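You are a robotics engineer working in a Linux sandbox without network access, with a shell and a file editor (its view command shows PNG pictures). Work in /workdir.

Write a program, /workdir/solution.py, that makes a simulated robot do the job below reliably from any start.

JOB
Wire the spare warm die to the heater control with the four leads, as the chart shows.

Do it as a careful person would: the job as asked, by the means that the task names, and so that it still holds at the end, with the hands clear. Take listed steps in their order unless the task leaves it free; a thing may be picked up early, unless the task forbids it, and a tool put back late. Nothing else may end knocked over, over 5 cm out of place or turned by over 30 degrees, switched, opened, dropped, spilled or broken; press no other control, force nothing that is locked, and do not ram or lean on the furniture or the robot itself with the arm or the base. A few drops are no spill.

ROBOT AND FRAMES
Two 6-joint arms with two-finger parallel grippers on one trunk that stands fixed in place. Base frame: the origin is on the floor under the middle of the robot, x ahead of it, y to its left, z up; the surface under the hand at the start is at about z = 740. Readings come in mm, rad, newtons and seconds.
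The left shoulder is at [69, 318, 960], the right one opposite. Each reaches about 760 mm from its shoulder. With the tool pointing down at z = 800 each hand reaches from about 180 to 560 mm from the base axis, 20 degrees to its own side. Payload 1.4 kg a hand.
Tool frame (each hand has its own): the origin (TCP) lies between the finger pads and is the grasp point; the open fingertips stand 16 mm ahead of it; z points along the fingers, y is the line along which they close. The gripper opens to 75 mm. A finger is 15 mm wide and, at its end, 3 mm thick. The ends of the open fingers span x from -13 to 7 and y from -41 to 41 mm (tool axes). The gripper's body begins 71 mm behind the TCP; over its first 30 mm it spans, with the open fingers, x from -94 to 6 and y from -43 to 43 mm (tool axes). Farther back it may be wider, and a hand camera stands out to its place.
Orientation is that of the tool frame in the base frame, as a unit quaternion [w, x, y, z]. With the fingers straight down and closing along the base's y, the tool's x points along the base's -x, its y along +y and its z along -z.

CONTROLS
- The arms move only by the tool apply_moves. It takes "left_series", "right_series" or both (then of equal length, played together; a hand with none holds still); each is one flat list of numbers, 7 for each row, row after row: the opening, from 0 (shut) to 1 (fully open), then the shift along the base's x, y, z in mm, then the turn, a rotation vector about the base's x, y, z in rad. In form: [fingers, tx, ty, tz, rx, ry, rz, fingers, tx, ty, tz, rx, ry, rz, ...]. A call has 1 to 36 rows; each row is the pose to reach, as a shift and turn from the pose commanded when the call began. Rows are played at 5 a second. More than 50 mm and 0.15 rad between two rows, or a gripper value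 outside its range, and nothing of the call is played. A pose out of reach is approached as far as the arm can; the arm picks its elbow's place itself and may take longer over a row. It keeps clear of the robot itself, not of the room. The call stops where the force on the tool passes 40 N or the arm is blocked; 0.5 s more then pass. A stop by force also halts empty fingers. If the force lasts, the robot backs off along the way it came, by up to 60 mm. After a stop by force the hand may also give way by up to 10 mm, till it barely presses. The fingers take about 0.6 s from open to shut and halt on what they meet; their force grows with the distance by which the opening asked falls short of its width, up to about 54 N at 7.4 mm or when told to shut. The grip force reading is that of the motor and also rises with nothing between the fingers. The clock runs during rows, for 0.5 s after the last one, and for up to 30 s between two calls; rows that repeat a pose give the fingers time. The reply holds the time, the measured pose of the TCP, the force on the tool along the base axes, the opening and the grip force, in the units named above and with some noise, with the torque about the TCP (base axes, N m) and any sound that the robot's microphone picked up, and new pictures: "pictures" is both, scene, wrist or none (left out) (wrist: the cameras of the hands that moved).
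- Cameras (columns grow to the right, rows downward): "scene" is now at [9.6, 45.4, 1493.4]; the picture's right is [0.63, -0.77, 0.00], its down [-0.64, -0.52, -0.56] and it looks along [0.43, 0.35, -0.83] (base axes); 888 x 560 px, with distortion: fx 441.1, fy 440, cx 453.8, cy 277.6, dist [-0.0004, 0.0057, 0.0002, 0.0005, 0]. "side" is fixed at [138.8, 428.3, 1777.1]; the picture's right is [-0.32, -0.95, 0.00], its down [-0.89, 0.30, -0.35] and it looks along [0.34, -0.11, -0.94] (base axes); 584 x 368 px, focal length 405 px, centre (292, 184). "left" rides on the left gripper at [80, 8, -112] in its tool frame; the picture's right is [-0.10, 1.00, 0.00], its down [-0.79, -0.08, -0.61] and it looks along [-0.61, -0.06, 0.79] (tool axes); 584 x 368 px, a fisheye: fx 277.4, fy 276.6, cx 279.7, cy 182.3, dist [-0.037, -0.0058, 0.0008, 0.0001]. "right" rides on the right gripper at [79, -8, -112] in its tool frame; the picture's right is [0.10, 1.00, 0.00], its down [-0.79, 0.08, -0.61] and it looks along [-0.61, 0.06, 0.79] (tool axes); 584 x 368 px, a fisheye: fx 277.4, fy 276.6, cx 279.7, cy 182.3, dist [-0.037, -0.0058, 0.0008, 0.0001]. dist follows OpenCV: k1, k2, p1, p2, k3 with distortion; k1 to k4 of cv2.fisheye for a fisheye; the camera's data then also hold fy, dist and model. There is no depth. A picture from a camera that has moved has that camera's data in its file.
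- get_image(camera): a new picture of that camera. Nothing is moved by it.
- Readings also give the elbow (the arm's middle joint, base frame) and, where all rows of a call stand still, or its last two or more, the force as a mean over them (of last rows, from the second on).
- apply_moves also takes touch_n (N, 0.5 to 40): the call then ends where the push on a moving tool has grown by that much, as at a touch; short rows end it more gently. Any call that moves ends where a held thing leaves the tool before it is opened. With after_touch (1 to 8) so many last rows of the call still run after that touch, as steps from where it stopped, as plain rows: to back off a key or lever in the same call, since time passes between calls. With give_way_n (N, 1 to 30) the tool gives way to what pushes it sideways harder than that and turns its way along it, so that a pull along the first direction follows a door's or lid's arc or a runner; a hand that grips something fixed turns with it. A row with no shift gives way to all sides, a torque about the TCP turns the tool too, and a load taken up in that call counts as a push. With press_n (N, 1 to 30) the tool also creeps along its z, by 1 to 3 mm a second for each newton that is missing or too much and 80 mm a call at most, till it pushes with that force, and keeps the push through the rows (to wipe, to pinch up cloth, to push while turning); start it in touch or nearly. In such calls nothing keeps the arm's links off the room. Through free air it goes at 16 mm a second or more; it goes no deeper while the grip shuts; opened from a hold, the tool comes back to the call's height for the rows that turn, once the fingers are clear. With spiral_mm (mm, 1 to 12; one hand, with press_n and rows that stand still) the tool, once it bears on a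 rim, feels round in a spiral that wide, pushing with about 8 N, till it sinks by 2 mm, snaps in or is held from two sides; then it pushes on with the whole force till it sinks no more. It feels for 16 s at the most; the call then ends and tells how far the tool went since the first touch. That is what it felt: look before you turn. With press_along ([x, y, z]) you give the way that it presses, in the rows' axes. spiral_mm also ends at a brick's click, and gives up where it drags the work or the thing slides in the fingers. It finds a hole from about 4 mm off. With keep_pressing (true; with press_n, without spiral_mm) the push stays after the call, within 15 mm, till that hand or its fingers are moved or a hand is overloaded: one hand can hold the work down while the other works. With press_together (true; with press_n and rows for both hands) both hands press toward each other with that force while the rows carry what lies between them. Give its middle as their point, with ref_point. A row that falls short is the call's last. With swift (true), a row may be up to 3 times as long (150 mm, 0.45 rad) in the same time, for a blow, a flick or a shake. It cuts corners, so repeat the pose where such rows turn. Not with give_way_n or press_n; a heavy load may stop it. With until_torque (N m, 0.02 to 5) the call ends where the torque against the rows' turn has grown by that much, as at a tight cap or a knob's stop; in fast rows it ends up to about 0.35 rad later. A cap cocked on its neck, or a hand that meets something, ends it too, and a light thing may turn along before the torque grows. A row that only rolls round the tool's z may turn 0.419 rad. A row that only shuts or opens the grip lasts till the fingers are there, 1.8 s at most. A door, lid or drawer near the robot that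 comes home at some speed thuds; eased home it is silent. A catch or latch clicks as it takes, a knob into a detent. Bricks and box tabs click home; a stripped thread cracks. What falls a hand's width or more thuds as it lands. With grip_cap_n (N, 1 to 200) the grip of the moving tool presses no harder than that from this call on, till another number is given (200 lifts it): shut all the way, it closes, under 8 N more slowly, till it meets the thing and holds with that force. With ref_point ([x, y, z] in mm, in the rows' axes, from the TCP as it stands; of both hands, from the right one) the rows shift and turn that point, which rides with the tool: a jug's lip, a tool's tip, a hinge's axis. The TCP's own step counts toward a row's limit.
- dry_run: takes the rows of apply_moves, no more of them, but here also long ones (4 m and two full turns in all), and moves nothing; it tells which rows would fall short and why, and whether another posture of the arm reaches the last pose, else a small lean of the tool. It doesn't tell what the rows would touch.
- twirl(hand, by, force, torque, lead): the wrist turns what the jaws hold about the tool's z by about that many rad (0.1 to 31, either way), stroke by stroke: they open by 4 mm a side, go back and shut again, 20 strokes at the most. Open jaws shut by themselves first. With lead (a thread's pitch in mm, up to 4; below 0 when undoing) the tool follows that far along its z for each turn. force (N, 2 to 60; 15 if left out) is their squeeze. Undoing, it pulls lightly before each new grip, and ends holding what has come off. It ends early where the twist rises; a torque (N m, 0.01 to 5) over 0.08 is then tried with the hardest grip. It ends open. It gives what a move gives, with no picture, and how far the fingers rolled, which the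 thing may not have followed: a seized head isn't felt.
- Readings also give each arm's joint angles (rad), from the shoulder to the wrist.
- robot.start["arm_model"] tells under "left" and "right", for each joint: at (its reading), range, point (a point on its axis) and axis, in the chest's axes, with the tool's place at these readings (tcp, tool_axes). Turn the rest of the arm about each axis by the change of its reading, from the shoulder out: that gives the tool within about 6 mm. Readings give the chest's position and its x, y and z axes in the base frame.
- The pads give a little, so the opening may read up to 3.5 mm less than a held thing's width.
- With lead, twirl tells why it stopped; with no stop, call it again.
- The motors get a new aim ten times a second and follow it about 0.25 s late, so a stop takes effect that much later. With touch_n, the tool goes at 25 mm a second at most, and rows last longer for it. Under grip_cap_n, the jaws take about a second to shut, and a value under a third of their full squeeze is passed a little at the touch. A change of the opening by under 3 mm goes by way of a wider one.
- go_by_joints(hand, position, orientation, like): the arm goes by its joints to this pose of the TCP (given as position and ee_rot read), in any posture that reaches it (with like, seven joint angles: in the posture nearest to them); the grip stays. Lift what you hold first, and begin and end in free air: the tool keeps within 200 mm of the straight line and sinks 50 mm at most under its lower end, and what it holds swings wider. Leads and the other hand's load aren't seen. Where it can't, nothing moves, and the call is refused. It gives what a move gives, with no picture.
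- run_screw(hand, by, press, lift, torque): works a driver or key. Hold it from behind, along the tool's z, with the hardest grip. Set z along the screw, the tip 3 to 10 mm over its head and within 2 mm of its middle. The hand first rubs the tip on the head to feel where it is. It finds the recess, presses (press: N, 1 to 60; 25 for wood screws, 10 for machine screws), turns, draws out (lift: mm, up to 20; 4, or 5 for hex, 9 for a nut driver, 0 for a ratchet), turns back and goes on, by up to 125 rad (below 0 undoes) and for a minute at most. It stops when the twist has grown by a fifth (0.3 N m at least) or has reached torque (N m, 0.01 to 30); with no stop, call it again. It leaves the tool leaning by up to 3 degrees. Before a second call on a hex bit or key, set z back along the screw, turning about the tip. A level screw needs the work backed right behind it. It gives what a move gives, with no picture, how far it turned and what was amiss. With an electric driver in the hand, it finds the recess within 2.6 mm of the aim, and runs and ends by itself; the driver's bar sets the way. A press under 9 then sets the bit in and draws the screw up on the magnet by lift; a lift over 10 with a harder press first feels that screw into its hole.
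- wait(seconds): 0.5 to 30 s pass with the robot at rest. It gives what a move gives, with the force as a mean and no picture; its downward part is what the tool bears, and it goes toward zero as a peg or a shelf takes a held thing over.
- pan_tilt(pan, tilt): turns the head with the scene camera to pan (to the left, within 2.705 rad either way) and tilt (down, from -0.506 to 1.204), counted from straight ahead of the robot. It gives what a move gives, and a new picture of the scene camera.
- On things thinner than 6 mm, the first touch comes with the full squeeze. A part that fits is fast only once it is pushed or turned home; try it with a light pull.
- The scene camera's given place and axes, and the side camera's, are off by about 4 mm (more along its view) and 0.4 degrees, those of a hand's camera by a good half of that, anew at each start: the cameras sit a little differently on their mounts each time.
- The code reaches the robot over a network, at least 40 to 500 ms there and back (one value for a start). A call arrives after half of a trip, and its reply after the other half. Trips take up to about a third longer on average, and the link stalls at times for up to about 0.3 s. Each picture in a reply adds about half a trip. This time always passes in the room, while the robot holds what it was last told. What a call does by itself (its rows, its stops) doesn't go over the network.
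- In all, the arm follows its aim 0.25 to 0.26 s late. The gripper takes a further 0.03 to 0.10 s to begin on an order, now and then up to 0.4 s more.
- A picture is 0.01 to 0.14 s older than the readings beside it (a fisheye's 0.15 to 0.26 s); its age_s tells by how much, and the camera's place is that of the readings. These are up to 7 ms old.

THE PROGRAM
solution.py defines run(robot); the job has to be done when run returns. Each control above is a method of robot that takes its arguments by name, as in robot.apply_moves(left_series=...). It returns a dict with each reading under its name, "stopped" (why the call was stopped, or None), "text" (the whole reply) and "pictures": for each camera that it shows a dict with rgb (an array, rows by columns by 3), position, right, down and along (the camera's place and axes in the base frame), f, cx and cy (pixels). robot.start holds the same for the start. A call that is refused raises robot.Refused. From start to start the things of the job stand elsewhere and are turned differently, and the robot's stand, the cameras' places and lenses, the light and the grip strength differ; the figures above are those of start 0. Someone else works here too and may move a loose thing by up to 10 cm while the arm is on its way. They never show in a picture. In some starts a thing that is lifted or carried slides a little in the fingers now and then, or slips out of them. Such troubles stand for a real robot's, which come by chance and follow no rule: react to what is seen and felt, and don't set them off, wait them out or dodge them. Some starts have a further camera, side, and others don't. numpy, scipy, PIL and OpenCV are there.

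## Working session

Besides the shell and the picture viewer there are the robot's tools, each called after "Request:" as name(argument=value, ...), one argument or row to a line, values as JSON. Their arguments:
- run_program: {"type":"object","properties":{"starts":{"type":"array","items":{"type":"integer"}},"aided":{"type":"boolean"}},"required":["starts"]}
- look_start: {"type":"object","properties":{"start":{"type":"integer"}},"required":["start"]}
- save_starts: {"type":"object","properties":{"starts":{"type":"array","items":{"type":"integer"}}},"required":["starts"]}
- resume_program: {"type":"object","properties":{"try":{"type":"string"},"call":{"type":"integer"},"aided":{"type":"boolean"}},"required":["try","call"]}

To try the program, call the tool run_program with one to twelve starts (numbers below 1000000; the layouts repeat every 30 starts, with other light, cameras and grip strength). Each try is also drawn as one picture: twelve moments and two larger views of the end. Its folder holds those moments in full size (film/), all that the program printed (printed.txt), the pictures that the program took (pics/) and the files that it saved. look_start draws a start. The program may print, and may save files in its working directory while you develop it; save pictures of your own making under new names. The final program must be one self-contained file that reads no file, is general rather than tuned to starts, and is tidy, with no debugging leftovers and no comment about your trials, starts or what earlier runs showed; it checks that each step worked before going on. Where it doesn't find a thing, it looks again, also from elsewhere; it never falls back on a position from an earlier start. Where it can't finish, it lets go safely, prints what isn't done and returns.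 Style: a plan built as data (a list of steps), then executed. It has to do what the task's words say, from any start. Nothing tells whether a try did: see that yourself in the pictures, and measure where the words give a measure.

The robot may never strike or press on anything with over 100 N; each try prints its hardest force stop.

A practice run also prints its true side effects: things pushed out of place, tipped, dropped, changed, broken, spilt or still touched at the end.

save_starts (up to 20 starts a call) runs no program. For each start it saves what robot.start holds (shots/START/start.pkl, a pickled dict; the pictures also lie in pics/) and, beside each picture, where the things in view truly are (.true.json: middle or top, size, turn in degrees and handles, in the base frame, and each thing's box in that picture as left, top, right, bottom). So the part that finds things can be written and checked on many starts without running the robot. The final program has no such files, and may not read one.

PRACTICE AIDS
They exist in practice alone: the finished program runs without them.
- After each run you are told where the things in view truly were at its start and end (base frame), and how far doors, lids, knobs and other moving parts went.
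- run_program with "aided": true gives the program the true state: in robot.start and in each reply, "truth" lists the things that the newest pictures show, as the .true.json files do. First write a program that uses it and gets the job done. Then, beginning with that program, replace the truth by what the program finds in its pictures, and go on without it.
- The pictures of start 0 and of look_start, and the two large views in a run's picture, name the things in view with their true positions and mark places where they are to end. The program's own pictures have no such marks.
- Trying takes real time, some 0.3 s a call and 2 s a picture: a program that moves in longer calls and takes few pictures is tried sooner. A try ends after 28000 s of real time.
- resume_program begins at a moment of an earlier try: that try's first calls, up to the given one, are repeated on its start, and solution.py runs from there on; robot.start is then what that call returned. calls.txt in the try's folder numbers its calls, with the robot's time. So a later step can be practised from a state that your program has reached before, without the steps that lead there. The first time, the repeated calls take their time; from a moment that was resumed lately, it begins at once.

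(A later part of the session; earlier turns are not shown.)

```bash
cd /workdir; cat src/h_skills.py src/i_run.py
```

```text
# ---------------------------------------------------------------- the work

# Poses in the rig's frame from which the hand looks for a lead: x, y, z, then yaw, pitch and roll in degrees.
SEARCH_STANDS = [(-150, 0, 200, 90, 0, 0), (-150, 0, 200, -90, 0, 0), (-130, 250, 200, 70, 0, 0), (-130, -200, 200, -70, 0, 0),
                 (20, 0, 220, 90, 0, 0), (20, 0, 220, -90, 0, 0)]
HEAD_TURNS = [(0, 0.95), (0.1, 1.1), (-0.25, 0.9), (0.3, 0.85), (-0.1, 0.7)]  # pan away from the boxes, and tilt
PIN_OFFSETS = [(0, 0), (0, 2.5), (0, -2.5), (2.5, 0), (-2.5, 0)]  # aside and up, for one try after another
HOME_GAP, STIRRED = 6.0, 1.2  # from above, a seated plug looks no farther out than that, and keeps its place that well
PUSHES = (15, 19, 24)  # N, with a new grip before each harder push
DARINGS = (1.6, 1.6, 3.2, 9, 9, 9)  # for one round through the leads after another
MOST_MOVES = 60


class Job:
    """The robot's skills. Each checks its result and raises Setback if it did not work."""

    def __init__(self, robot):
        self.robot = robot
        self.arms = [Arm(robot, side) for side in ("left", "right")]
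        self.arm = self.rig = self.wiring = self.plan = self.holding = None
        self.unsure, self.inspected, self.first_seen = set(), [], {}
        self.faint = set()  # the colours whose plugs may show badly in the fingers
        self.fresh = self.at_socket = False
        self.floor = 1.0  # how much sooner than reckoned the fingertips meet the bench

    # ------------------------------------------------------------ moving

    @staticmethod
    def rest_pose(arm):
        return arm.tool_at(np.array([1.8 * np.sign(arm.shoulder[1]), 0.2, 1.45, 1.35, 0, 0]))

    def stand(self, x, y, z, *angles):
        """A looking pose; None if the hand cannot stand there."""
        tool = self.rig @ tool_pose((x, y, z), *np.multiply(angles, DEG))
        return tool if self.plan.room(tool) > 0.1 and self.plan.clearance(tool, hand_points(20)) > 30 else None

    def travel(self, goal, load=NO_LOAD, height=95.0, opening=None, look=False, tolerance=15.0, onward=()):
        """Move to goal, if the robot's own body allows the poses that are to follow it."""
        arm = self.arm
        points = np.r_[hand_points(round(max(arm.width, opening or 0))), load]
        for margin in (20, 35, 55):
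            route = self.plan.route(goal, points, height, margin)
            if arm.can_follow(np.array([*route, *onward])):
                break
            debug("route refused", margin)  #D
        else:
            if onward:
                raise Setback("the robot's own body is in the way")
        leash = min(10 + 10 * self.plan.daring, 45) if self.holding and self.plan.seated else np.inf  # a caught lead must not tug at seated plugs
        reply = arm.play(arm.order(route), opening, look=look, leash=leash)
        if not reply["stopped"] and tolerance / 2 < np.linalg.norm(arm.tool[:3, 3] - goal[:3, 3]) < leash:
            debug("   off", arm.tool[:3, 3] - goal[:3, 3])  #D
            reply = arm.play([arm.order(goal)], look=look, leash=leash)
        if reply["stopped"] or np.linalg.norm(arm.tool[:3, 3] - goal[:3, 3]) > tolerance:
            self.fresh = False
            raise Setback("the arm did not get where it was sent")
        return reply

    def clear_view(self):
        for arm in self.arms:
            raised = shifted(arm.tool, Z * max(0, BENCH + 250 - arm.tool[2, 3]))
            if arm.play(arm.order(arm.sweep(raised, self.rest_pose(arm))), opening=20)["stopped"]:
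                raise Setback(f"the {arm.side} arm was stopped on its way aside")

    def park(self):
        if np.linalg.norm(self.arm.tool[:3, 3] - self.rest_pose(self.arm)[:3, 3]) > 50:
            self.travel(self.rest_pose(self.arm), height=130, tolerance=50)

    # ------------------------------------------------------------ looking

    def head_view(self, pan, tilt):
        return View(self.robot.pan_tilt(pan=float(pan), tilt=float(tilt))["pictures"]["scene"])

    def bench_view(self, pan=0.0, tilt=0.95):
        return self.head_view(np.angle(spot(carry(self.rig, -60 * X))) + pan, tilt)

    def find_boxes(self):
        for pan, tilt in [(0.5, 0.95), (0, 0.95), (-0.5, 0.95), (0.9, 1.05), (0.3, 0.7)]:
            self.rig, match = find_rig(self.head_view(pan, tilt), 550 * np.array([np.cos(pan), np.sin(pan), 0]))
            if match > 0.5:
                debug("rig", self.rig[:2, 3], yaw_of(self.rig) / DEG, match)  #D
                self.arm = self.arms[int(self.rig[1, 3] < 0)]
                return
        raise Setback("the heater control and the die holder were not found")

    def read_wiring(self):
        for pan, tilt in HEAD_TURNS:
            self.wiring = read_chart(self.bench_view(pan, tilt))
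            if self.wiring:
                debug("chart", pan, tilt, self.wiring)  #D
                self.plan = Planner(self.arm, self.rig, self.wiring)
                return
        raise Setback("the chart could not be read")

    def calibrate(self):
        """Look at the fronts from several poses to learn the arm's errors."""
        arm = self.arm
        for tool in self.plan.looking_poses(11):
            view = arm.view(self.travel(tool, height=110, look=True))
            known = len(arm.sightings) > 2
            match = match_fronts(view, self.rig, arm.tool[:3, 3], (6, 2 * DEG) if known else (15, 4 * DEG), 16 if known else 36)
            debug("  calib", _local(self, tool), match and (len(match[1]), round(np.abs(view.project(match[1]) - match[2]).mean(), 1)))  #D
            if match:
                arm.learn(view, *match[1:])
        debug("errors", arm.errors[:6] / DEG, arm.errors[6:12], arm.errors[12:] / DEG)  #D
        if len(arm.sightings) < 4:
            raise Setback("the hand's camera did not find the sockets")
        self.plan.approaches = {socket: self.plan.best_approach(colour, socket) for colour in self.wiring for socket in self.wiring[colour]}

    def sight_fronts(self, reply):
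        """The hand's picture, and the rig's frame as it shows there."""
        view = self.arm.view(reply)
        match = match_fronts(view, self.rig, self.arm.tool[:3, 3], (3, 0.15 * DEG), 10)
        debug("NOFRONTS") if not match else 0  #D
        return view, view.pose @ inverse(match[0]) @ self.rig if match else self.rig

    def see_leads(self, view):
        self.plan.leads = find_leads(view, self.rig, {colour: self.filled(colour) for colour in self.wiring})

    def survey(self):
        """Find the leads, and note the sockets whose plugs do not look seated or have stirred."""
        self.park()
        view = self.bench_view()
        self.see_leads(view)
        self.fresh = True
        SPY.note("survey", (self.rig, self.arm.errors, set(self.plan.seated), list(self.plan.tried), self.wiring))  #D
        debug("survey", {colour: (len(lead.plugs), len(lead.cable)) for colour, lead in self.plan.leads.items()})  #D
        for colour in self.wiring:
            for socket in self.filled(colour):
                place = find_plugged(view, self.rig, socket, colour)
                gap, aside = (99, 0) if place is None else place
                first_gap, first_aside = self.first_seen.setdefault(socket, (gap, aside))
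                stirred = max(gap - first_gap, abs(aside - first_aside)) > STIRRED
                if self.inspected.count(socket) < (3 if stirred else 1 if gap > HOME_GAP else 0):
                    self.unsure.add(socket)

    def search(self, colour):
        """Look for a lead from other places, until something can be done with it."""
        self.fresh = False
        self.park()
        for pan, tilt in HEAD_TURNS[1:3]:
            self.see_leads(self.bench_view(pan, tilt))
            move = self.plan.next_move(colour)
            if move:
                return move
        for stand in SEARCH_STANDS:
            tool = self.stand(*stand)
            if tool is not None:
                self.see_leads(self.arm.view(self.travel(tool, look=True)))
                move = self.plan.next_move(colour)
                if move:
                    return move
        return None

    def find_target(self, view, grip, reach):
        """Move the grip's target to where this picture shows it."""
        place, yaw, found = np.r_[grip.target[:2, 3], BENCH + grip.radius], yaw_of(grip.target), None
        if grip.on_plug:
            plug, score = search_plug(view, grip.colour, place, reach, yaw + np.arange(-30, 31, 10) * DEG)
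            fits = [fit_plug(view, grip.colour, plug @ pose(abs(roll) * 4 * Z, about(X, roll)), np.r_[6, 3, 2.5, 4 * DEG, 1.5 * DEG, 6 * DEG])
                    for roll in (0, 0.5, -0.5)]
            debug("     fits", [round(fit[1], 2) for fit in fits])  #D
            plug, share = max(fits, key=lambda fit: fit[1] + 0.15 * (fit is fits[0]))
            grip.on_edge |= max(fit[1] for fit in fits) > fits[0][1] + 0.04
            debug("     plug seen", plug[:3, 3] - place, round(wrap(yaw_of(plug) - yaw) / DEG), round(score, 2), round(share, 2))  #D
            if score > 0.55 and share > 0.4:
                found = flat_pose(*plug[:3, 3], yaw_of(plug))
        else:
            paint, points = bench_map(view, view.paint(grip.colour), CABLE_RADIUS, place, (reach + 12, reach + 12), 1, yaw)
            cable = cable_points(paint, points, 1, 3)
            if len(cable):
                x, y, along = cable[np.abs(spot(cable) - spot(place)).argmin()]
                debug("     cable seen", np.r_[x, y] - place[:2], round(wrap(2 * (along - yaw)) / 2 / DEG))  #D
                if np.cos(2 * (along - yaw)) > 0:
                    found = flat_pose(x, y, place[2], yaw + wrap(2 * (along - yaw)) / 2)
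        if found is None:
            self.fresh = False
            raise Setback(f"the {grip.colour} lead is not where it was")
        grip.target[:] = found
        if self.plan.clearance(grip.tool(), grip.skin) < 3 or self.plan.room(grip.tool()) < 0.03:
            raise Setback(f"there is no room for the hand at the {grip.colour} lead")

    # ------------------------------------------------------------ picking up and laying down

    def shut(self, grip, look=False):
        arm = self.arm
        self.holding = grip
        reply = arm.play([arm.aim], opening=0, hold=4, touching=True, look=look)
        debug("     shut", arm.width)  #D
        self.check_hold()
        return reply

    def check_hold(self):
        grip = self.holding
        low, high = np.add(PLUG_WIDTHS, (0, 12 * abs(grip.roll))) if grip.on_plug else CABLE_WIDTHS
        if not low < self.arm.width < max(high, DIAGONAL_WIDTH * grip.on_edge):
            raise Setback(f"the {grip.colour} lead is not properly in the fingers")

    def release(self):
        """Open the fingers and lift them away; over the bench, spread them so that no cable stays caught between them."""
        arm, over_bench = self.arm, not self.at_socket
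        arm.play([arm.aim], opening=max(PLUG_OPENING if self.holding.on_plug else CABLE_OPENING, arm.width + 8), hold=2, touching=True)
        self.holding, self.at_socket, across = None, False, arm.tool[:3, 1]
        arm.play([arm.order(shifted(arm.tool, 32 * (Z - across * across[2])))], step=15)
        ways = shifted(arm.tool, np.outer((0, 25), Z))
        if over_bench and self.plan.clearance(ways, hand_points(WIDE_OPENING)).min() > 5 and self.plan.room(ways).min() > 0.04:
            arm.play(arm.order(ways[1:]), opening=WIDE_OPENING, step=8)

    def take(self, grip, look=False):
        """Close the fingers on the grip's target. Gives the last reply."""
        arm = self.arm
        self.find_target(arm.view(self.travel(grip.tool(45), opening=grip.opening, look=True, onward=[grip.tool()])), grip, 20)
        self.find_target(arm.view(arm.play([arm.order(grip.tool(lift)) for lift in (35, 19)], step=15, look=True)), grip, 8)
        self.fresh = False
        arm.play([arm.order(grip.tool((17 if grip.on_plug else 9) - grip.rise))], step=15)
        if grip.rise:
            arm.settle(grip.tool(self.floor))
        else:
            arm.play([arm.order(grip.tool(self.floor + 3)), arm.order(grip.tool(self.floor), -Z * (2.5 + 6 * abs(grip.roll)))], step=8, touching=True)
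            self.floor = (self.floor + np.clip(arm.loaded_tool[2, 3] - grip.tool()[2, 3] - 1, 0, 4)) / 2
        debug("     down", grip.target[:3, :3].T @ (arm.loaded_tool[:3, 3] - grip.tool()[:3, 3]))  #D
        return self.shut(grip, look)

    def lay(self, there):
        self.travel(there.tool(12), height=50, tolerance=40)
        self.check_hold()
        self.arm.play([self.arm.order(there.tool(self.floor + 2))], step=8, touching=True)
        self.release()

    def let_go(self):
        """Lay down whatever is in the fingers, or leave it in its socket."""
        grip, arm = self.holding, self.arm
        if grip is None:
            return
        if self.at_socket:
            arm.play([arm.order(arm.loaded_tool)], step=9, touching=True)
            return self.release()
        try:
            if grip.on_plug and not grip.backward and arm.width > 8 and arm.tool[2, 3] > BENCH + 35:
                self.lay(self.plan.plug_rest(grip, arm.tool @ held_pose(grip.hold)))
        except Setback as setback:
            print("Setback:", setback)
        if self.holding:
            low = shifted(arm.tool, Z * min(0, BENCH + 22 - arm.tool[2, 3]))
            if arm.width > 1 and self.plan.clearance(low, grip.skin) > 5:
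                arm.play([arm.order(low)], step=15, touching=True)
            self.release()

    # ------------------------------------------------------------ plugging in

    def refit(self, view, colour, guess, spread, least_share):
        """The plug's pose in the fingers, as this picture shows it."""
        rolled = pose(rotation=about(X, np.pi / 4 * (self.arm.width > PLUG_WIDTHS[1] + 1)))
        seen, share = fit_plug(view, colour, self.arm.tool @ guess, np.r_[spread, 0.3 * DEG, DEG, 0.3 * DEG], (8, 5, 3, 2, 1.5), rolled)
        tip = X * (BODY[0] + PIN[colour])
        held = shifted(guess, carry(inverse(self.arm.tool) @ seen, tip) - carry(guess, tip))
        ahead, aside, above = inverse(held)[:3, 3]
        debug("     refit", (inverse(guess) @ held)[:3, 3], "hold", inverse(held)[:3, 3], round(share, 2))  #D
        if share < least_share or not -22 < ahead < -2 or abs(aside) > 5 or not 4 < above < 19:
            self.faint.add(colour)
            raise Setback(f"the {colour} plug does not sit well in the fingers")
        return held

    def push_home(self, insertion, limits):
        """Seat the held plug and let go of it, or draw it back if its pin does not go in. Gives "fast", "stuck" or "out"."""
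        self.at_socket = True
        self.unsure.add(insertion.approach.socket)
        if not insertion.seat(limits) and insertion.withdraw(10):
            self.note_empty(insertion.approach.socket)
            return "out"
        self.let_go()
        return "fast" if self.arm.snapped else "stuck"

    def note_empty(self, socket):
        self.at_socket = False
        self.unsure.discard(socket)

    def note_seated(self, socket):
        self.plan.seated.add(socket)
        self.plan.aimed[self.plan.approaches[socket].colour].clear()
        self.unsure.discard(socket)
        self.first_seen.pop(socket, None)

    def present(self, approach, held):
        """Carry the held plug over the hanging cables to its socket, and tip off any that stays on its pin. Gives the last reply."""
        arm, plug = self.arm, approach.plug(self.rig, approach.standoff)
        load = carry(held, np.outer((-BODY[0] - BOOT, BODY[0], BODY[0] + approach.pin), X) - BODY[2] * Z)
        height = 125 if self.plan.seated.difference(self.wiring[approach.colour]) else 75
        for tipped in (35, 55, None):
            reply = self.travel(plug @ inverse(held), load, height, look=True)
            if not pin_covered(arm.view(reply), approach.colour, arm.tool @ held):
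                return reply
            debug("COVERED")  #D
            if tipped:
                height = 140
                self.travel(shifted(plug, 90 * Z) @ pose(rotation=about(Y, tipped * DEG)) @ inverse(held), load, height, tolerance=40)
        raise Setback(f"another cable stays on the {approach.colour} plug")

    def plug_in(self, grip, socket):
        """Take a plug from the bench and seat it."""
        arm, colour, approach = self.arm, grip.colour, self.plan.approaches[socket]
        view = arm.view(self.take(grip, look=True))
        guess = pose(carry(inverse(arm.loaded_tool), grip.target[:3, 3]) * (1, 0, 1), held_pose(grip.hold)[:3, :3])
        held = self.refit(view, colour, guess, (3, 2, 1.5), 0.35)
        debug("     held roll", round(approach.roll / DEG))  #D
        reply = self.present(approach, held)
        for offset in PIN_OFFSETS:
            self.check_hold()
            view, rig = self.sight_fronts(reply)
            held = self.refit(view, colour, held, (3, 1, 3), 0.45 if colour in self.faint else 0.65)
            reply, rig = None, rig @ pose((0, *offset))
            for gap in ((approach.standoff + approach.pin + 3) / 2, approach.pin + 3):
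                arm.play([arm.order(approach.plug(rig, gap) @ inverse(held))], step=15)
            outcome = self.push_home(Insertion(arm, approach, rig, held), PUSHES)
            if outcome == "fast":
                return self.note_seated(socket)
            if outcome == "stuck":
                raise Setback(f"the {colour} plug sticks in {socket}")
        raise Setback(f"the {colour} plug did not go into {socket}")

    def take_plugged(self, socket):
        """Look at a socket from near and close the fingers on the plug in it; None if there is none."""
        arm, approach, self.fresh = self.arm, self.plan.approaches[socket], False
        held = held_pose(approach.hold)
        self.plan.seated.discard(socket)
        self.unsure.add(socket)

        def hand(rig, gap, lift):
            return approach.plug(rig, gap) @ pose(Z * lift) @ inverse(held)

        view, rig = self.sight_fronts(self.travel(hand(self.rig, 5, 40), opening=PLUG_OPENING, look=True))
        place = find_plugged(view, rig, socket, approach.colour)
        if place is None:
            return self.note_empty(socket)
        gap = max(place[0], 1)
        for lift in (28, 18, 0):
            arm.play([arm.order(hand(rig, gap, lift))], step=10)
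        self.at_socket = True
        grip = Grip(approach.colour, socket_pose(rig, socket, gap), hold=approach.hold)
        grip.on_edge = True
        self.shut(grip)
        return Insertion(arm, approach, rig, held)

    def inspect(self, socket):
        """Make sure of a doubtful socket: push home the plug in it, if there is one."""
        self.inspected.append(socket)
        insertion = self.take_plugged(socket)
        if insertion:
            looked_home, outcome = insertion.place()[0] > -4, self.push_home(insertion, PUSHES[:2])
            if outcome == "fast" or outcome == "stuck" and looked_home:
                return self.note_seated(socket)
            if outcome == "stuck":
                self.unplug(socket)
            raise Setback(f"the plug does not go home in {socket}")

    def unplug(self, socket):
        """Draw a plug and lay it down, to begin anew with it."""
        debug("UNPLUG", socket)  #D
        insertion = self.take_plugged(socket)
        if insertion and insertion.withdraw(PUSHES[1]):
            self.note_empty(socket)
            self.plan.tried = [item for item in self.plan.tried if item[0] != insertion.approach.colour]
            self.inspected = [other for other in self.inspected if other != socket]
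        self.let_go()

    def advance(self, colour):
        """Do the next thing that this lead needs. Tells whether anything could be done."""
        doubtful, last_resort = self.unsure.intersection(self.wiring[colour]), self.plan.daring == DARINGS[-1]
        if doubtful:
            self.inspect(min(doubtful))
            return True
        move = self.plan.next_move(colour) or last_resort and self.search(colour)
        if not move and last_resort and self.filled(colour):
            self.unplug(min(self.filled(colour)))
            return True
        if not move:
            return False
        grip, goal = move
        describe(self, grip, goal)  #D
        self.plan.tried.append((colour, grip.on_plug, spot(grip.target[:3, 3])))
        if goal in SOCKETS:
            self.plug_in(grip, goal)
        else:
            self.take(grip)
            self.lay(goal)
            self.plan.aimed[colour].append(goal.heading)
        return True

    def filled(self, colour):
        return self.plan.seated.intersection(self.wiring[colour]) - self.unsure

    def connect(self, colour, daring):
        """Work on a lead until both its ends are seen to be seated."""
        self.plan.daring = daring
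        for attempt in range(8, -1, -1):
            try:
                if not self.fresh:
                    self.survey()
                if len(self.filled(colour)) == 2:
                    return
                if not attempt or len(self.plan.tried) >= MOST_MOVES or not self.advance(colour):
                    break
            except (Setback, self.robot.Refused) as setback:
                print("Setback:", setback)
                self.let_go()
        raise Setback("it is put off")


# ---------------------------------------------------------------- the plan

def wiring_steps(job):
    """Both ends of each lead, beginning with the lead that lies nearest to the boxes. Later rounds see to what had to be put off."""

    def nearness(colour):
        places = job.plan.local(job.plan.leads[colour].outline)
        return places.real.mean() if len(places) else np.inf

    return [(f"plug in the {colour} lead", job.connect, (colour, daring))
            for daring in DARINGS for colour in sorted(job.wiring, key=nearness, reverse=True)]


def execute(robot, steps):
    """Do the steps in their order. Tells whether all of them worked."""
    worked = True
    for title, action, arguments in steps:
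        try:
            action(*arguments)
        except (Setback, robot.Refused) as setback:
            print(f"Could not {title}: {setback}")
            worked = False
    return worked


def run(robot):
    job = Job(robot)
    preparation = [("move the arms out of the view", job.clear_view, ()), ("find the boxes", job.find_boxes, ()),
                   ("read the chart", job.read_wiring, ()), ("calibrate the hand", job.calibrate, ()), ("find the leads", job.survey, ())]
    for step in preparation:
        if not execute(robot, [step]) and not execute(robot, [step]):
            print("Not done: no lead is plugged in.")
            return
    execute(robot, wiring_steps(job) + [("let go", job.let_go, ()), ("take the hand away", job.park, ())])
    missing = [f"{colour} in {socket}" for colour, sockets in job.wiring.items() for socket in sockets
               if socket not in job.plan.seated - job.unsure]
    print("Not done: " + ", ".join(missing) if missing else "All four leads are plugged in as the chart shows.")
```

```bash
cd /workdir; cat src/a_core.py src/b_fronts.py src/c_plugs.py
```

```text
"""Wire the spare warm die to the heater control with four leads, as the chart shows.

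Lengths are in mm, poses are 4 x 4 matrices or stacks of them. The rig's frame lies on the bench midway between
the two box fronts, x into the boxes, y to the left. A plug's frame lies in the middle of its
body, x along the pin.
"""

import copy
import functools
import itertools
import re

import cv2
import numpy as np
from numpy.linalg import inv as inverse
from scipy import ndimage
from scipy.optimize import least_squares
from scipy.sparse.csgraph import dijkstra
from scipy.spatial.transform import Rotation

BENCH = 740.0
X, Y, Z = np.eye(3)
DEG = np.pi / 180

# The parts.
SOCKETS = {"H1": 190, "H2": 142, "T1": 94, "T2": 46, "A": -46, "B": -94, "C": -142, "D": -190}
SOCKET_HEIGHT = 45.0
BOX_SIZE = (92.0, 208.0)
BOX_MIDDLE = 118.0
BOX_HEIGHTS = {1: 101.0, -1: 83.0}  # the heater on the left, the die holder on the right
RIG_BOXES = [((0, 14, 0), (92, 223, 101)), ((0, -223, 0), (92, -14, 83)), ((25, -145, 0), (80, -90, 130)), ((-4, -252, 0), (96, 252, 6))]
BENCH_EDGE = -300.0
CHART_BOX = ((110, -330, 0), (450, 330, 330))
BODY = np.array([14.0, 7.0, 7.0])
ROUNDING = 2.0
BOOT = 12.0
CABLE_RADIUS, CABLE_LENGTH = 2.5, 450.0
PIN = {"red": 10.0, "orange": 10.0, "green": 30.0, "blue": 30.0}
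HUES = {"red": (-28, 13), "orange": (15, 68), "green": (85, 165), "blue": (178, 252)}
VIVID = {"red": 0.36, "orange": 0.36, "green": 0.2, "blue": 0.3}  # chroma over brightness that is surely a lead


# ---------------------------------------------------------------- geometry

def turn(vector):
    return Rotation.from_rotvec(vector).as_matrix()


def about(axis, angle):
    return turn(np.multiply.outer(angle, axis))


def turn_vector(rotation):
    return Rotation.from_matrix(rotation[:3, :3]).as_rotvec()


def pose(place=(0, 0, 0), rotation=np.eye(3)):
    out = np.zeros(max(np.shape(place)[:-1], np.shape(rotation)[:-2]) + (4, 4))
    out[..., :3, :3], out[..., :3, 3], out[..., 3, 3] = rotation, place, 1
    return out


def flat_pose(x, y, z, yaw):
    return pose(np.stack(np.broadcast_arrays(x, y, z), axis=-1), about(Z, yaw))


def small_pose(step):
    return pose(step[:3], turn(step[3:6]))


def carry(frame, points):
    origin = frame[..., :3, 3] if np.ndim(points) == 1 else frame[..., None, :3, 3]
    return np.asarray(points, float) @ frame[..., :3, :3].swapaxes(-1, -2) + origin


def shifted(frame, shift):
    return pose(frame[..., :3, 3] + shift, frame[..., :3, :3])


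def difference(frame, other):
    """The shift and the turn that lead from other to frame."""
    return frame[:3, 3] - other[:3, 3], turn_vector(frame[:3, :3] @ other[:3, :3].T)


def yaw_of(frame):
    return np.arctan2(frame[..., 1, 0], frame[..., 0, 0])


def spot(points):
    """Places on the bench as complex numbers."""
    return points[..., 0] + 1j * points[..., 1]


def length_of(path):
    return np.abs(np.diff(path)).sum()


def wrap(angle):
    return (angle + np.pi) % (2 * np.pi) - np.pi


def ramp(value, low, high):
    return np.clip((value - low) / (high - low), 0, 1)


def blur(image, sigma):
    return cv2.GaussianBlur(image, (0, 0), sigma)


def sample(image, pixels):
    pixels = np.asarray(pixels, np.float32)
    return cv2.remap(image, pixels[..., 0], pixels[..., 1], cv2.INTER_LINEAR)


def likeness(image, look, noise=3.0):
    """Normalised correlation of look at each place in image; plain areas score low."""
    look = (look - look.mean()) / (look.std() * look.size)
    rows, cols = np.array(image.shape) - look.shape + 1
    mean, square = (cv2.blur(power, look.shape[::-1], anchor=(0, 0))[:rows, :cols] for power in (image, image * image))
    return cv2.matchTemplate(image, look, cv2.TM_CCORR) / np.sqrt(np.maximum(square - mean * mean, 0) + noise ** 2)


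def robust_fit(residuals, spread, start=0.0):
    """Parameters that minimise residuals (in sigmas), held near zero by their prior spread."""
    spread = np.asarray(spread, float)

    def cost(change):
        r = residuals(start + change * spread)
        return np.r_[np.sign(r) * np.sqrt(4 * np.log1p(r * r / 4)), start / spread + change]

    return start + least_squares(cost, np.zeros(len(spread)), method="lm", xtol=1e-5, ftol=1e-5).x * spread


class View:
    """A picture with its lens and the best known pose of its camera."""

    def __init__(self, picture):
        self.rgb = picture["rgb"]
        self.focal = np.array([picture["f"], picture.get("fy", picture["f"])])
        self.centre = np.array([picture["cx"], picture["cy"]])
        self.dist = np.array(picture.get("dist", np.zeros(5)), float)
        self.fisheye = picture.get("model") == "fisheye"
        axes = np.column_stack([picture[key] for key in ("right", "down", "along")])
        self.pose = pose(picture["position"], turn(turn_vector(axes)))
        self.grey = self.rgb.astype(np.float32).mean(axis=2)
        self._colour, self._paints = None, {}

    def project(self, points, camera=None):
        local = carry(inverse(self.pose if camera is None else camera), points)
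        k = self.dist
        if self.fisheye:
            radius = np.maximum(np.hypot(local[..., 0], local[..., 1]), 1e-9)
            angle = np.minimum(np.arctan2(radius, local[..., 2]), 1.7)
            a2 = angle * angle
            plane = local[..., :2] * (angle * (1 + a2 * (k[0] + a2 * (k[1] + a2 * (k[2] + a2 * k[3])))) / radius)[..., None]
        else:
            x, y = (np.clip(local[..., i] / np.maximum(local[..., 2], 1), -2, 2) for i in (0, 1))
            r2 = x * x + y * y
            gain = 1 + r2 * (k[0] + r2 * (k[1] + r2 * k[4]))
            plane = np.stack([x * gain + 2 * k[2] * x * y + k[3] * (r2 + 2 * x * x),
                              y * gain + 2 * k[3] * x * y + k[2] * (r2 + 2 * y * y)], axis=-1)
        return plane * self.focal + self.centre

    def colour(self):
        """Hue, chroma and brightness, with the colour cast taken out."""
        if self._colour is None:
            rgb = blur(self.rgb.astype(np.float32), 0.5)
            top, low = rgb.max(axis=2), rgb.min(axis=2)
            neutral = (top > 70) & (top < 245) & (top - low < 0.27 * top)
            cast = np.median(rgb[neutral] / top[neutral][:, None], axis=0) if neutral.sum() > 200 else np.ones(3)
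            washed_out = ramp((top > 250).mean(), 0.2, 0.5)
            rgb = np.minimum(rgb * (cast.max() / cast) ** (1 - washed_out), 255).astype(np.float32)
            a = rgb[..., 0] - (rgb[..., 1] + rgb[..., 2]) / 2
            b = (rgb[..., 1] - rgb[..., 2]) * 0.866
            self._colour = np.arctan2(b, a) / DEG, np.hypot(a, b), rgb.max(axis=2)
        return self._colour

    def tint(self, colour):
        """Chroma where the hue is that of this lead, else zero."""
        hue, chroma, _ = self.colour()
        low, high = HUES[colour]
        off = np.abs((hue - (low + high) / 2 + 180) % 360 - 180)
        return (chroma * ramp((high - low) / 2 - off, -2, 3)).astype(np.float32)

    def paint(self, colour):
        """How surely (0 to 1) each pixel shows this lead."""
        if colour not in self._paints:
            share = self.tint(colour) / (np.minimum(self.colour()[2], 170) + 18)
            self._paints[colour] = ramp(share / VIVID[colour], 0.36, 1).astype(np.float32)
        return self._paints[colour]


# ---------------------------------------------------------------- the box fronts

# Letters as strokes about their middle, at the size of the socket labels.
GLYPHS = {
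    "H": [[(-5.3, -7.1), (-5.3, 7.1)], [(5.3, -7.1), (5.3, 7.1)], [(-5.3, 0.2), (5.3, 0.2)]],
    "T": [[(-6, 7), (6, 7)], [(0, 7), (0, -7.1)]],
    "1": [[(-4.6, 4.2), (0, 7.1), (0.4, -7.1)], [(-4.5, -7.1), (4.8, -7.1)]],
    "2": [[(-4.4, 4.5), (-3, 6.5), (-0.3, 7.2), (2.4, 6.3), (3.6, 3.9), (2.5, 1.2), (-3, -3.8), (-4.5, -6.9), (4.2, -6.9)]],
    "A": [[(-6.6, -7.1), (-0.8, 7.1), (0.6, 7.1), (6.4, -7.1)], [(-4.3, -2.9), (4.3, -2.9)]],
    "B": [[(-5.9, 0.3), (1.5, 0.3), (4.2, 1.4), (5.3, 3.9), (4.5, 6.1), (2, 7.1), (-5.9, 7.1), (-5.9, -7.2), (2, -7.2),
           (5, -6.1), (6.2, -3.3), (4.9, -0.8), (1.5, 0.3)]],
    "C": [[(6.1, 4.1), (4, 6.5), (0.5, 7.3), (-3.5, 6.1), (-5.7, 3.1), (-6.2, 0), (-5.7, -3.3), (-3.5, -6.4), (0.5, -7.5),
           (4, -6.7), (6.4, -4.2)]],
    "D": [[(-6, -7.2), (-6, 7.1), (0, 7.1), (3.8, 5.7), (5.9, 2.9), (6.4, 0), (5.8, -3.3), (3.6, -6.1), (0, -7.2), (-6, -7.2)]],
}
LABEL_HEIGHT = SOCKET_HEIGHT + 22.8
FINE = 2  # pixels per mm in straightened pictures


def letters(text):
    """Each letter of a label with its place to the right of the label's middle."""
    return zip(text, (0,) if len(text) == 1 else (-6.85, 8.2 if text == "T1" else 9.0))


def grid(half_width, half_height, scale):
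    """Offsets to the right and upward of the pixels of a patch."""
    nx, ny = round(half_width * scale), round(half_height * scale)
    return np.meshgrid(np.arange(-nx, nx + 1) / scale, np.arange(ny, -ny - 1, -1) / scale)


def ink(text, right, up):
    distance = np.full(right.shape, np.inf)
    for letter, offset in letters(text):
        for stroke in GLYPHS[letter]:
            for (ax, ay), (bx, by) in zip(stroke, stroke[1:]):
                dx, dy, px, py = bx - ax, by - ay, right - offset - ax, up - ay
                along = np.clip((px * dx + py * dy) / (dx * dx + dy * dy), 0, 1)
                distance = np.minimum(distance, np.hypot(px - along * dx, py - along * dy))
    return ramp(distance, 1.8, 1.2)


def front_marks():
    """The landmarks on the fronts: their places in the rig's frame and their looks."""
    marks = []

    def add(y, z, look):
        marks.append((np.array([0, y, z]), blur(look.astype(np.float32), 0.7 * FINE)))

    for name, y in SOCKETS.items():
        on_die = len(name) == 1
        radius = np.hypot(*grid(*((12.5, 12.5) if on_die else (8, 8)), FINE))
        add(y, SOCKET_HEIGHT, ramp(radius, 3.5, 4) - (0.75 * ramp(radius, 10.2, 10.7) if on_die else 0))
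        for letter, offset in letters(name):
            look = ink(letter, *grid(11 if on_die else 7.5, 10.5, FINE))
            add(y - offset, LABEL_HEIGHT, look if on_die else -look)
    right, up = grid(8, 9.5, FINE)
    for side, y in ((1, SOCKETS["T2"] + 29.6), (-1, SOCKETS["T2"] - 22.0)):
        add(y, SOCKET_HEIGHT + 43.1, -ramp(side * right, -0.25, 0.25) * ramp(np.abs(up), 7.25, 6.75))
    return marks


MARKS = front_marks()


def mark_scores(view, camera, rig, reach):
    """For each landmark, how well it matches at each shift within reach of its expected place."""
    scores = []
    for place, look in MARKS:
        right, up = grid(look.shape[1] // 2 / FINE + reach, look.shape[0] // 2 / FINE + reach, FINE)
        pixels = view.project(carry(rig, place - right[..., None] * Y + up[..., None] * Z), camera)
        scores.append(likeness(sample(view.grey, pixels), look, 1.5))
    return scores


def peak(score):
    """The best value of a score map and its offset from the middle in pixels (right, up); None on the rim."""
    row, col = np.unravel_index(score.argmax(), score.shape)
    if row in (0, score.shape[0] - 1) or col in (0, score.shape[1] - 1):
        return 0.0, None
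    fine = [(line[0] - line[2]) / (2 * (line[0] - 2 * line[1] + line[2]) - 1e-9)
            for line in (score[row, col - 1:col + 2], score[row - 1:row + 2, col])]
    return score[row, col], np.array([col + fine[0] - score.shape[1] // 2, score.shape[0] // 2 - row - fine[1]])


def match_fronts(view, rig, pivot, spread, reach):
    """The camera's pose fitted to the landmarks, and the matches (points, pixels); None if too few.

    The pose may differ from view.pose by a shift and a turn about pivot, of about spread (mm, rad).
    """

    def camera_at(step):
        return pose(pivot) @ small_pose(step) @ pose(-pivot) @ view.pose

    camera = view.pose
    if reach > 5:
        best = 0
        for roll in (0, -3 * DEG, 3 * DEG):
            trial = camera_at(np.r_[0, 0, 0, rig[:3, 0] * roll])
            votes = sum(cv2.dilate(ramp(score, 0.55, 0.9), np.ones((9, 9))) for score in mark_scores(view, trial, rig, reach))
            value, offset = peak(blur(votes, 3))
            if value > best:
                best, camera = value, shifted(trial, rig[:3, :3] @ (Y * offset[0] - Z * offset[1]) / FINE)
    start = np.r_[carry(camera @ inverse(view.pose), pivot) - pivot, turn_vector(camera @ inverse(view.pose))]
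    for window, slack in ((5, 2.0), (4, 0.7), (2.5, 0.3)):
        points, pixels = [], []
        for (place, _), score in zip(MARKS, mark_scores(view, camera, rig, window)):
            value, offset = peak(score)
            if value > 0.72:
                points.append(carry(rig, place))
                pixels.append(view.project(carry(rig, place - (Y * offset[0] - Z * offset[1]) / FINE), camera))
        if len(points) < 4:
            return None
        points, pixels = np.array(points), np.array(pixels)
        start = robust_fit(lambda step: (view.project(points, camera_at(step)) - pixels).ravel() / slack, np.repeat(spread, 3), start)
        camera = camera_at(start)
    good = np.linalg.norm(view.project(points, camera) - pixels, axis=1) < 0.9
    return (camera, points[good], pixels[good]) if good.sum() >= 4 else None


# ---------------------------------------------------------------- plugs

CORNERS = np.array(list(itertools.product((-1, 1), repeat=3))) * (BODY - ROUNDING)
EDGE_INSET = 0.4  # pixels by which the colour ends inside the outline


def outline_edges(view, tint, plug, reach):
    """Points round the plug's outline: place in the plug, outward normal, pixel of the colour's edge."""
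    corners = view.project(carry(plug, CORNERS))
    scale = view.focal[0] / np.linalg.norm(plug[:3, 3] - view.pose[:3, 3])
    hull = cv2.convexHull(corners.astype(np.float32), returnPoints=False).ravel()
    boot = view.project(carry(plug, np.outer(-BODY[0] - np.linspace(0, BOOT + 12, 12), X)))
    steps = np.arange(-reach - 2.5, reach + 2.51, 0.5)
    found = []
    for a, b in zip(hull, np.roll(hull, -1)):
        side = corners[b] - corners[a]
        length = np.linalg.norm(side)
        normal = np.array([side[1], -side[0]]) / max(length, 1e-6)
        normal *= np.sign(normal @ (corners[a] - corners.mean(axis=0)))
        count = int(length / 2)
        for share in (np.arange(count) + 0.5) / max(count, 1):
            rim = corners[a] + share * side + normal * ROUNDING * scale
            if np.linalg.norm(boot - rim, axis=1).min() < 4.2 * scale:
                continue
            line = sample(tint, (rim + steps[:, None] * normal)[None])[0]
            inside, outside = line[:-10], line[10:]
            fall = (line[3:-7] - line[7:-3]) * (outside < 0.5 * inside) * (inside > 8)
            best = np.argmax(fall * np.exp(-0.5 * (steps[5:-5] / reach) ** 2))
            if fall[best] > 3:
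                slope = np.maximum(-np.diff(line[best + 1:best + 10]), 0) ** 2
                edge = slope @ (steps[best + 1:best + 9] + 0.25) / slope.sum()
                found.append((CORNERS[a] + share * (CORNERS[b] - CORNERS[a]), normal, rim + edge * normal))
            else:
                found.append(None)
    seen = [item for item in found if item]
    return [np.array(column) for column in zip(*seen)], len(found)


def fit_plug(view, colour, guess, spread, reaches=(5, 3, 2, 1.5), body=np.eye(4)):
    """The plug's pose fitted to its outline, and the share of the outline that agrees.

    spread tells how far guess may be off: along and about the plug's own axes. body tells how the body is turned against these.
    """
    tint, step, share = view.tint(colour), np.zeros(6), 0.0
    for reach in reaches:
        edges, total = outline_edges(view, tint, guess @ small_pose(step) @ body, reach)
        if not edges or len(edges[0]) < 6:
            return guess, 0.0
        places, normals, pixels = edges

        def misses(change):
            points = carry(guess @ small_pose(change) @ body, places)
            rounding = ROUNDING * view.focal[0] / np.linalg.norm(points - view.pose[:3, 3], axis=1)
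            return ((pixels - view.project(points)) * normals).sum(axis=1) - rounding + EDGE_INSET

        step = robust_fit(lambda change: misses(change) / (0.35 * reach), spread, step)
        share = (np.abs(misses(step)) < 1.0).sum() / total
    return guess @ small_pose(step), share


def pin_covered(view, colour, plug):
    """Whether the cable of another lead lies across the pin of a held plug."""
    pixels = view.project(carry(plug, [[(BODY[0] + run, aside, 4) for aside in (-2, 0, 2)] for run in np.arange(3, PIN[colour] + 3)]))
    return max(sample(blur(view.paint(other), 1), pixels).mean(axis=1).max() for other in PIN if other != colour) > 0.5


# Points round a plug, seen from above, with their outward normals.
RIM = np.array([(x, y * 7, 0, 0, y, 0) for x in (-10, -5, 0, 5, 10) for y in (-1, 1)]
               + [(x * 14, y, 0, x, 0, 0) for x in (-1, 1) for y in (-4.5, -3.5, 3.5, 4.5)], float)
STUBS = np.array([[(-26 - run * np.cos(bend), run * np.sin(bend), -1 - run / 8) for run in (5, 10, 15, 20)]
                  for bend in np.linspace(-0.6, 0.6, 7)])


def search_plug(view, colour, centre, reach, yaws):
    """The best fitting pose of a level plug near centre, and its score (good from 0.7)."""
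    paint = view.paint(colour)

    def best_of(centre, offsets, yaws):
        places = centre + np.array([(x, y, 0) for x in offsets for y in offsets])
        best = -np.inf, None
        for yaw in yaws:
            def painted(points):
                return sample(paint, view.project(places[:, None] + points.reshape(-1, 3) @ about(Z, yaw).T))

            sight = about(Z, -yaw) @ (centre - view.pose[:3, 3])
            upward = np.outer(np.sign(RIM[:, 3:] @ sight), Z)
            inside = painted(RIM[:, :3] - 2.5 * RIM[:, 3:] + 4.5 * upward)
            outside = painted(RIM[:, :3] + 2.5 * RIM[:, 3:] + 8.5 * upward)
            behind, ahead = (painted(STUBS * (way, 1, 1)).reshape(len(places), len(STUBS), -1).mean(axis=2).max(axis=1) for way in (1, -1))
            scores = (inside - outside).mean(axis=1) + 0.3 * (behind - ahead)
            if scores.max() > best[0]:
                best = scores.max(), flat_pose(*places[scores.argmax()], yaw)
        return best

    _, plug = best_of(centre, np.arange(-reach, reach + 1, 2.5), yaws)
    score, plug = best_of(plug[:3, 3], np.arange(-3, 3.1, 1), yaw_of(plug) + np.arange(-12, 13, 3) * DEG)
    return plug, score
```

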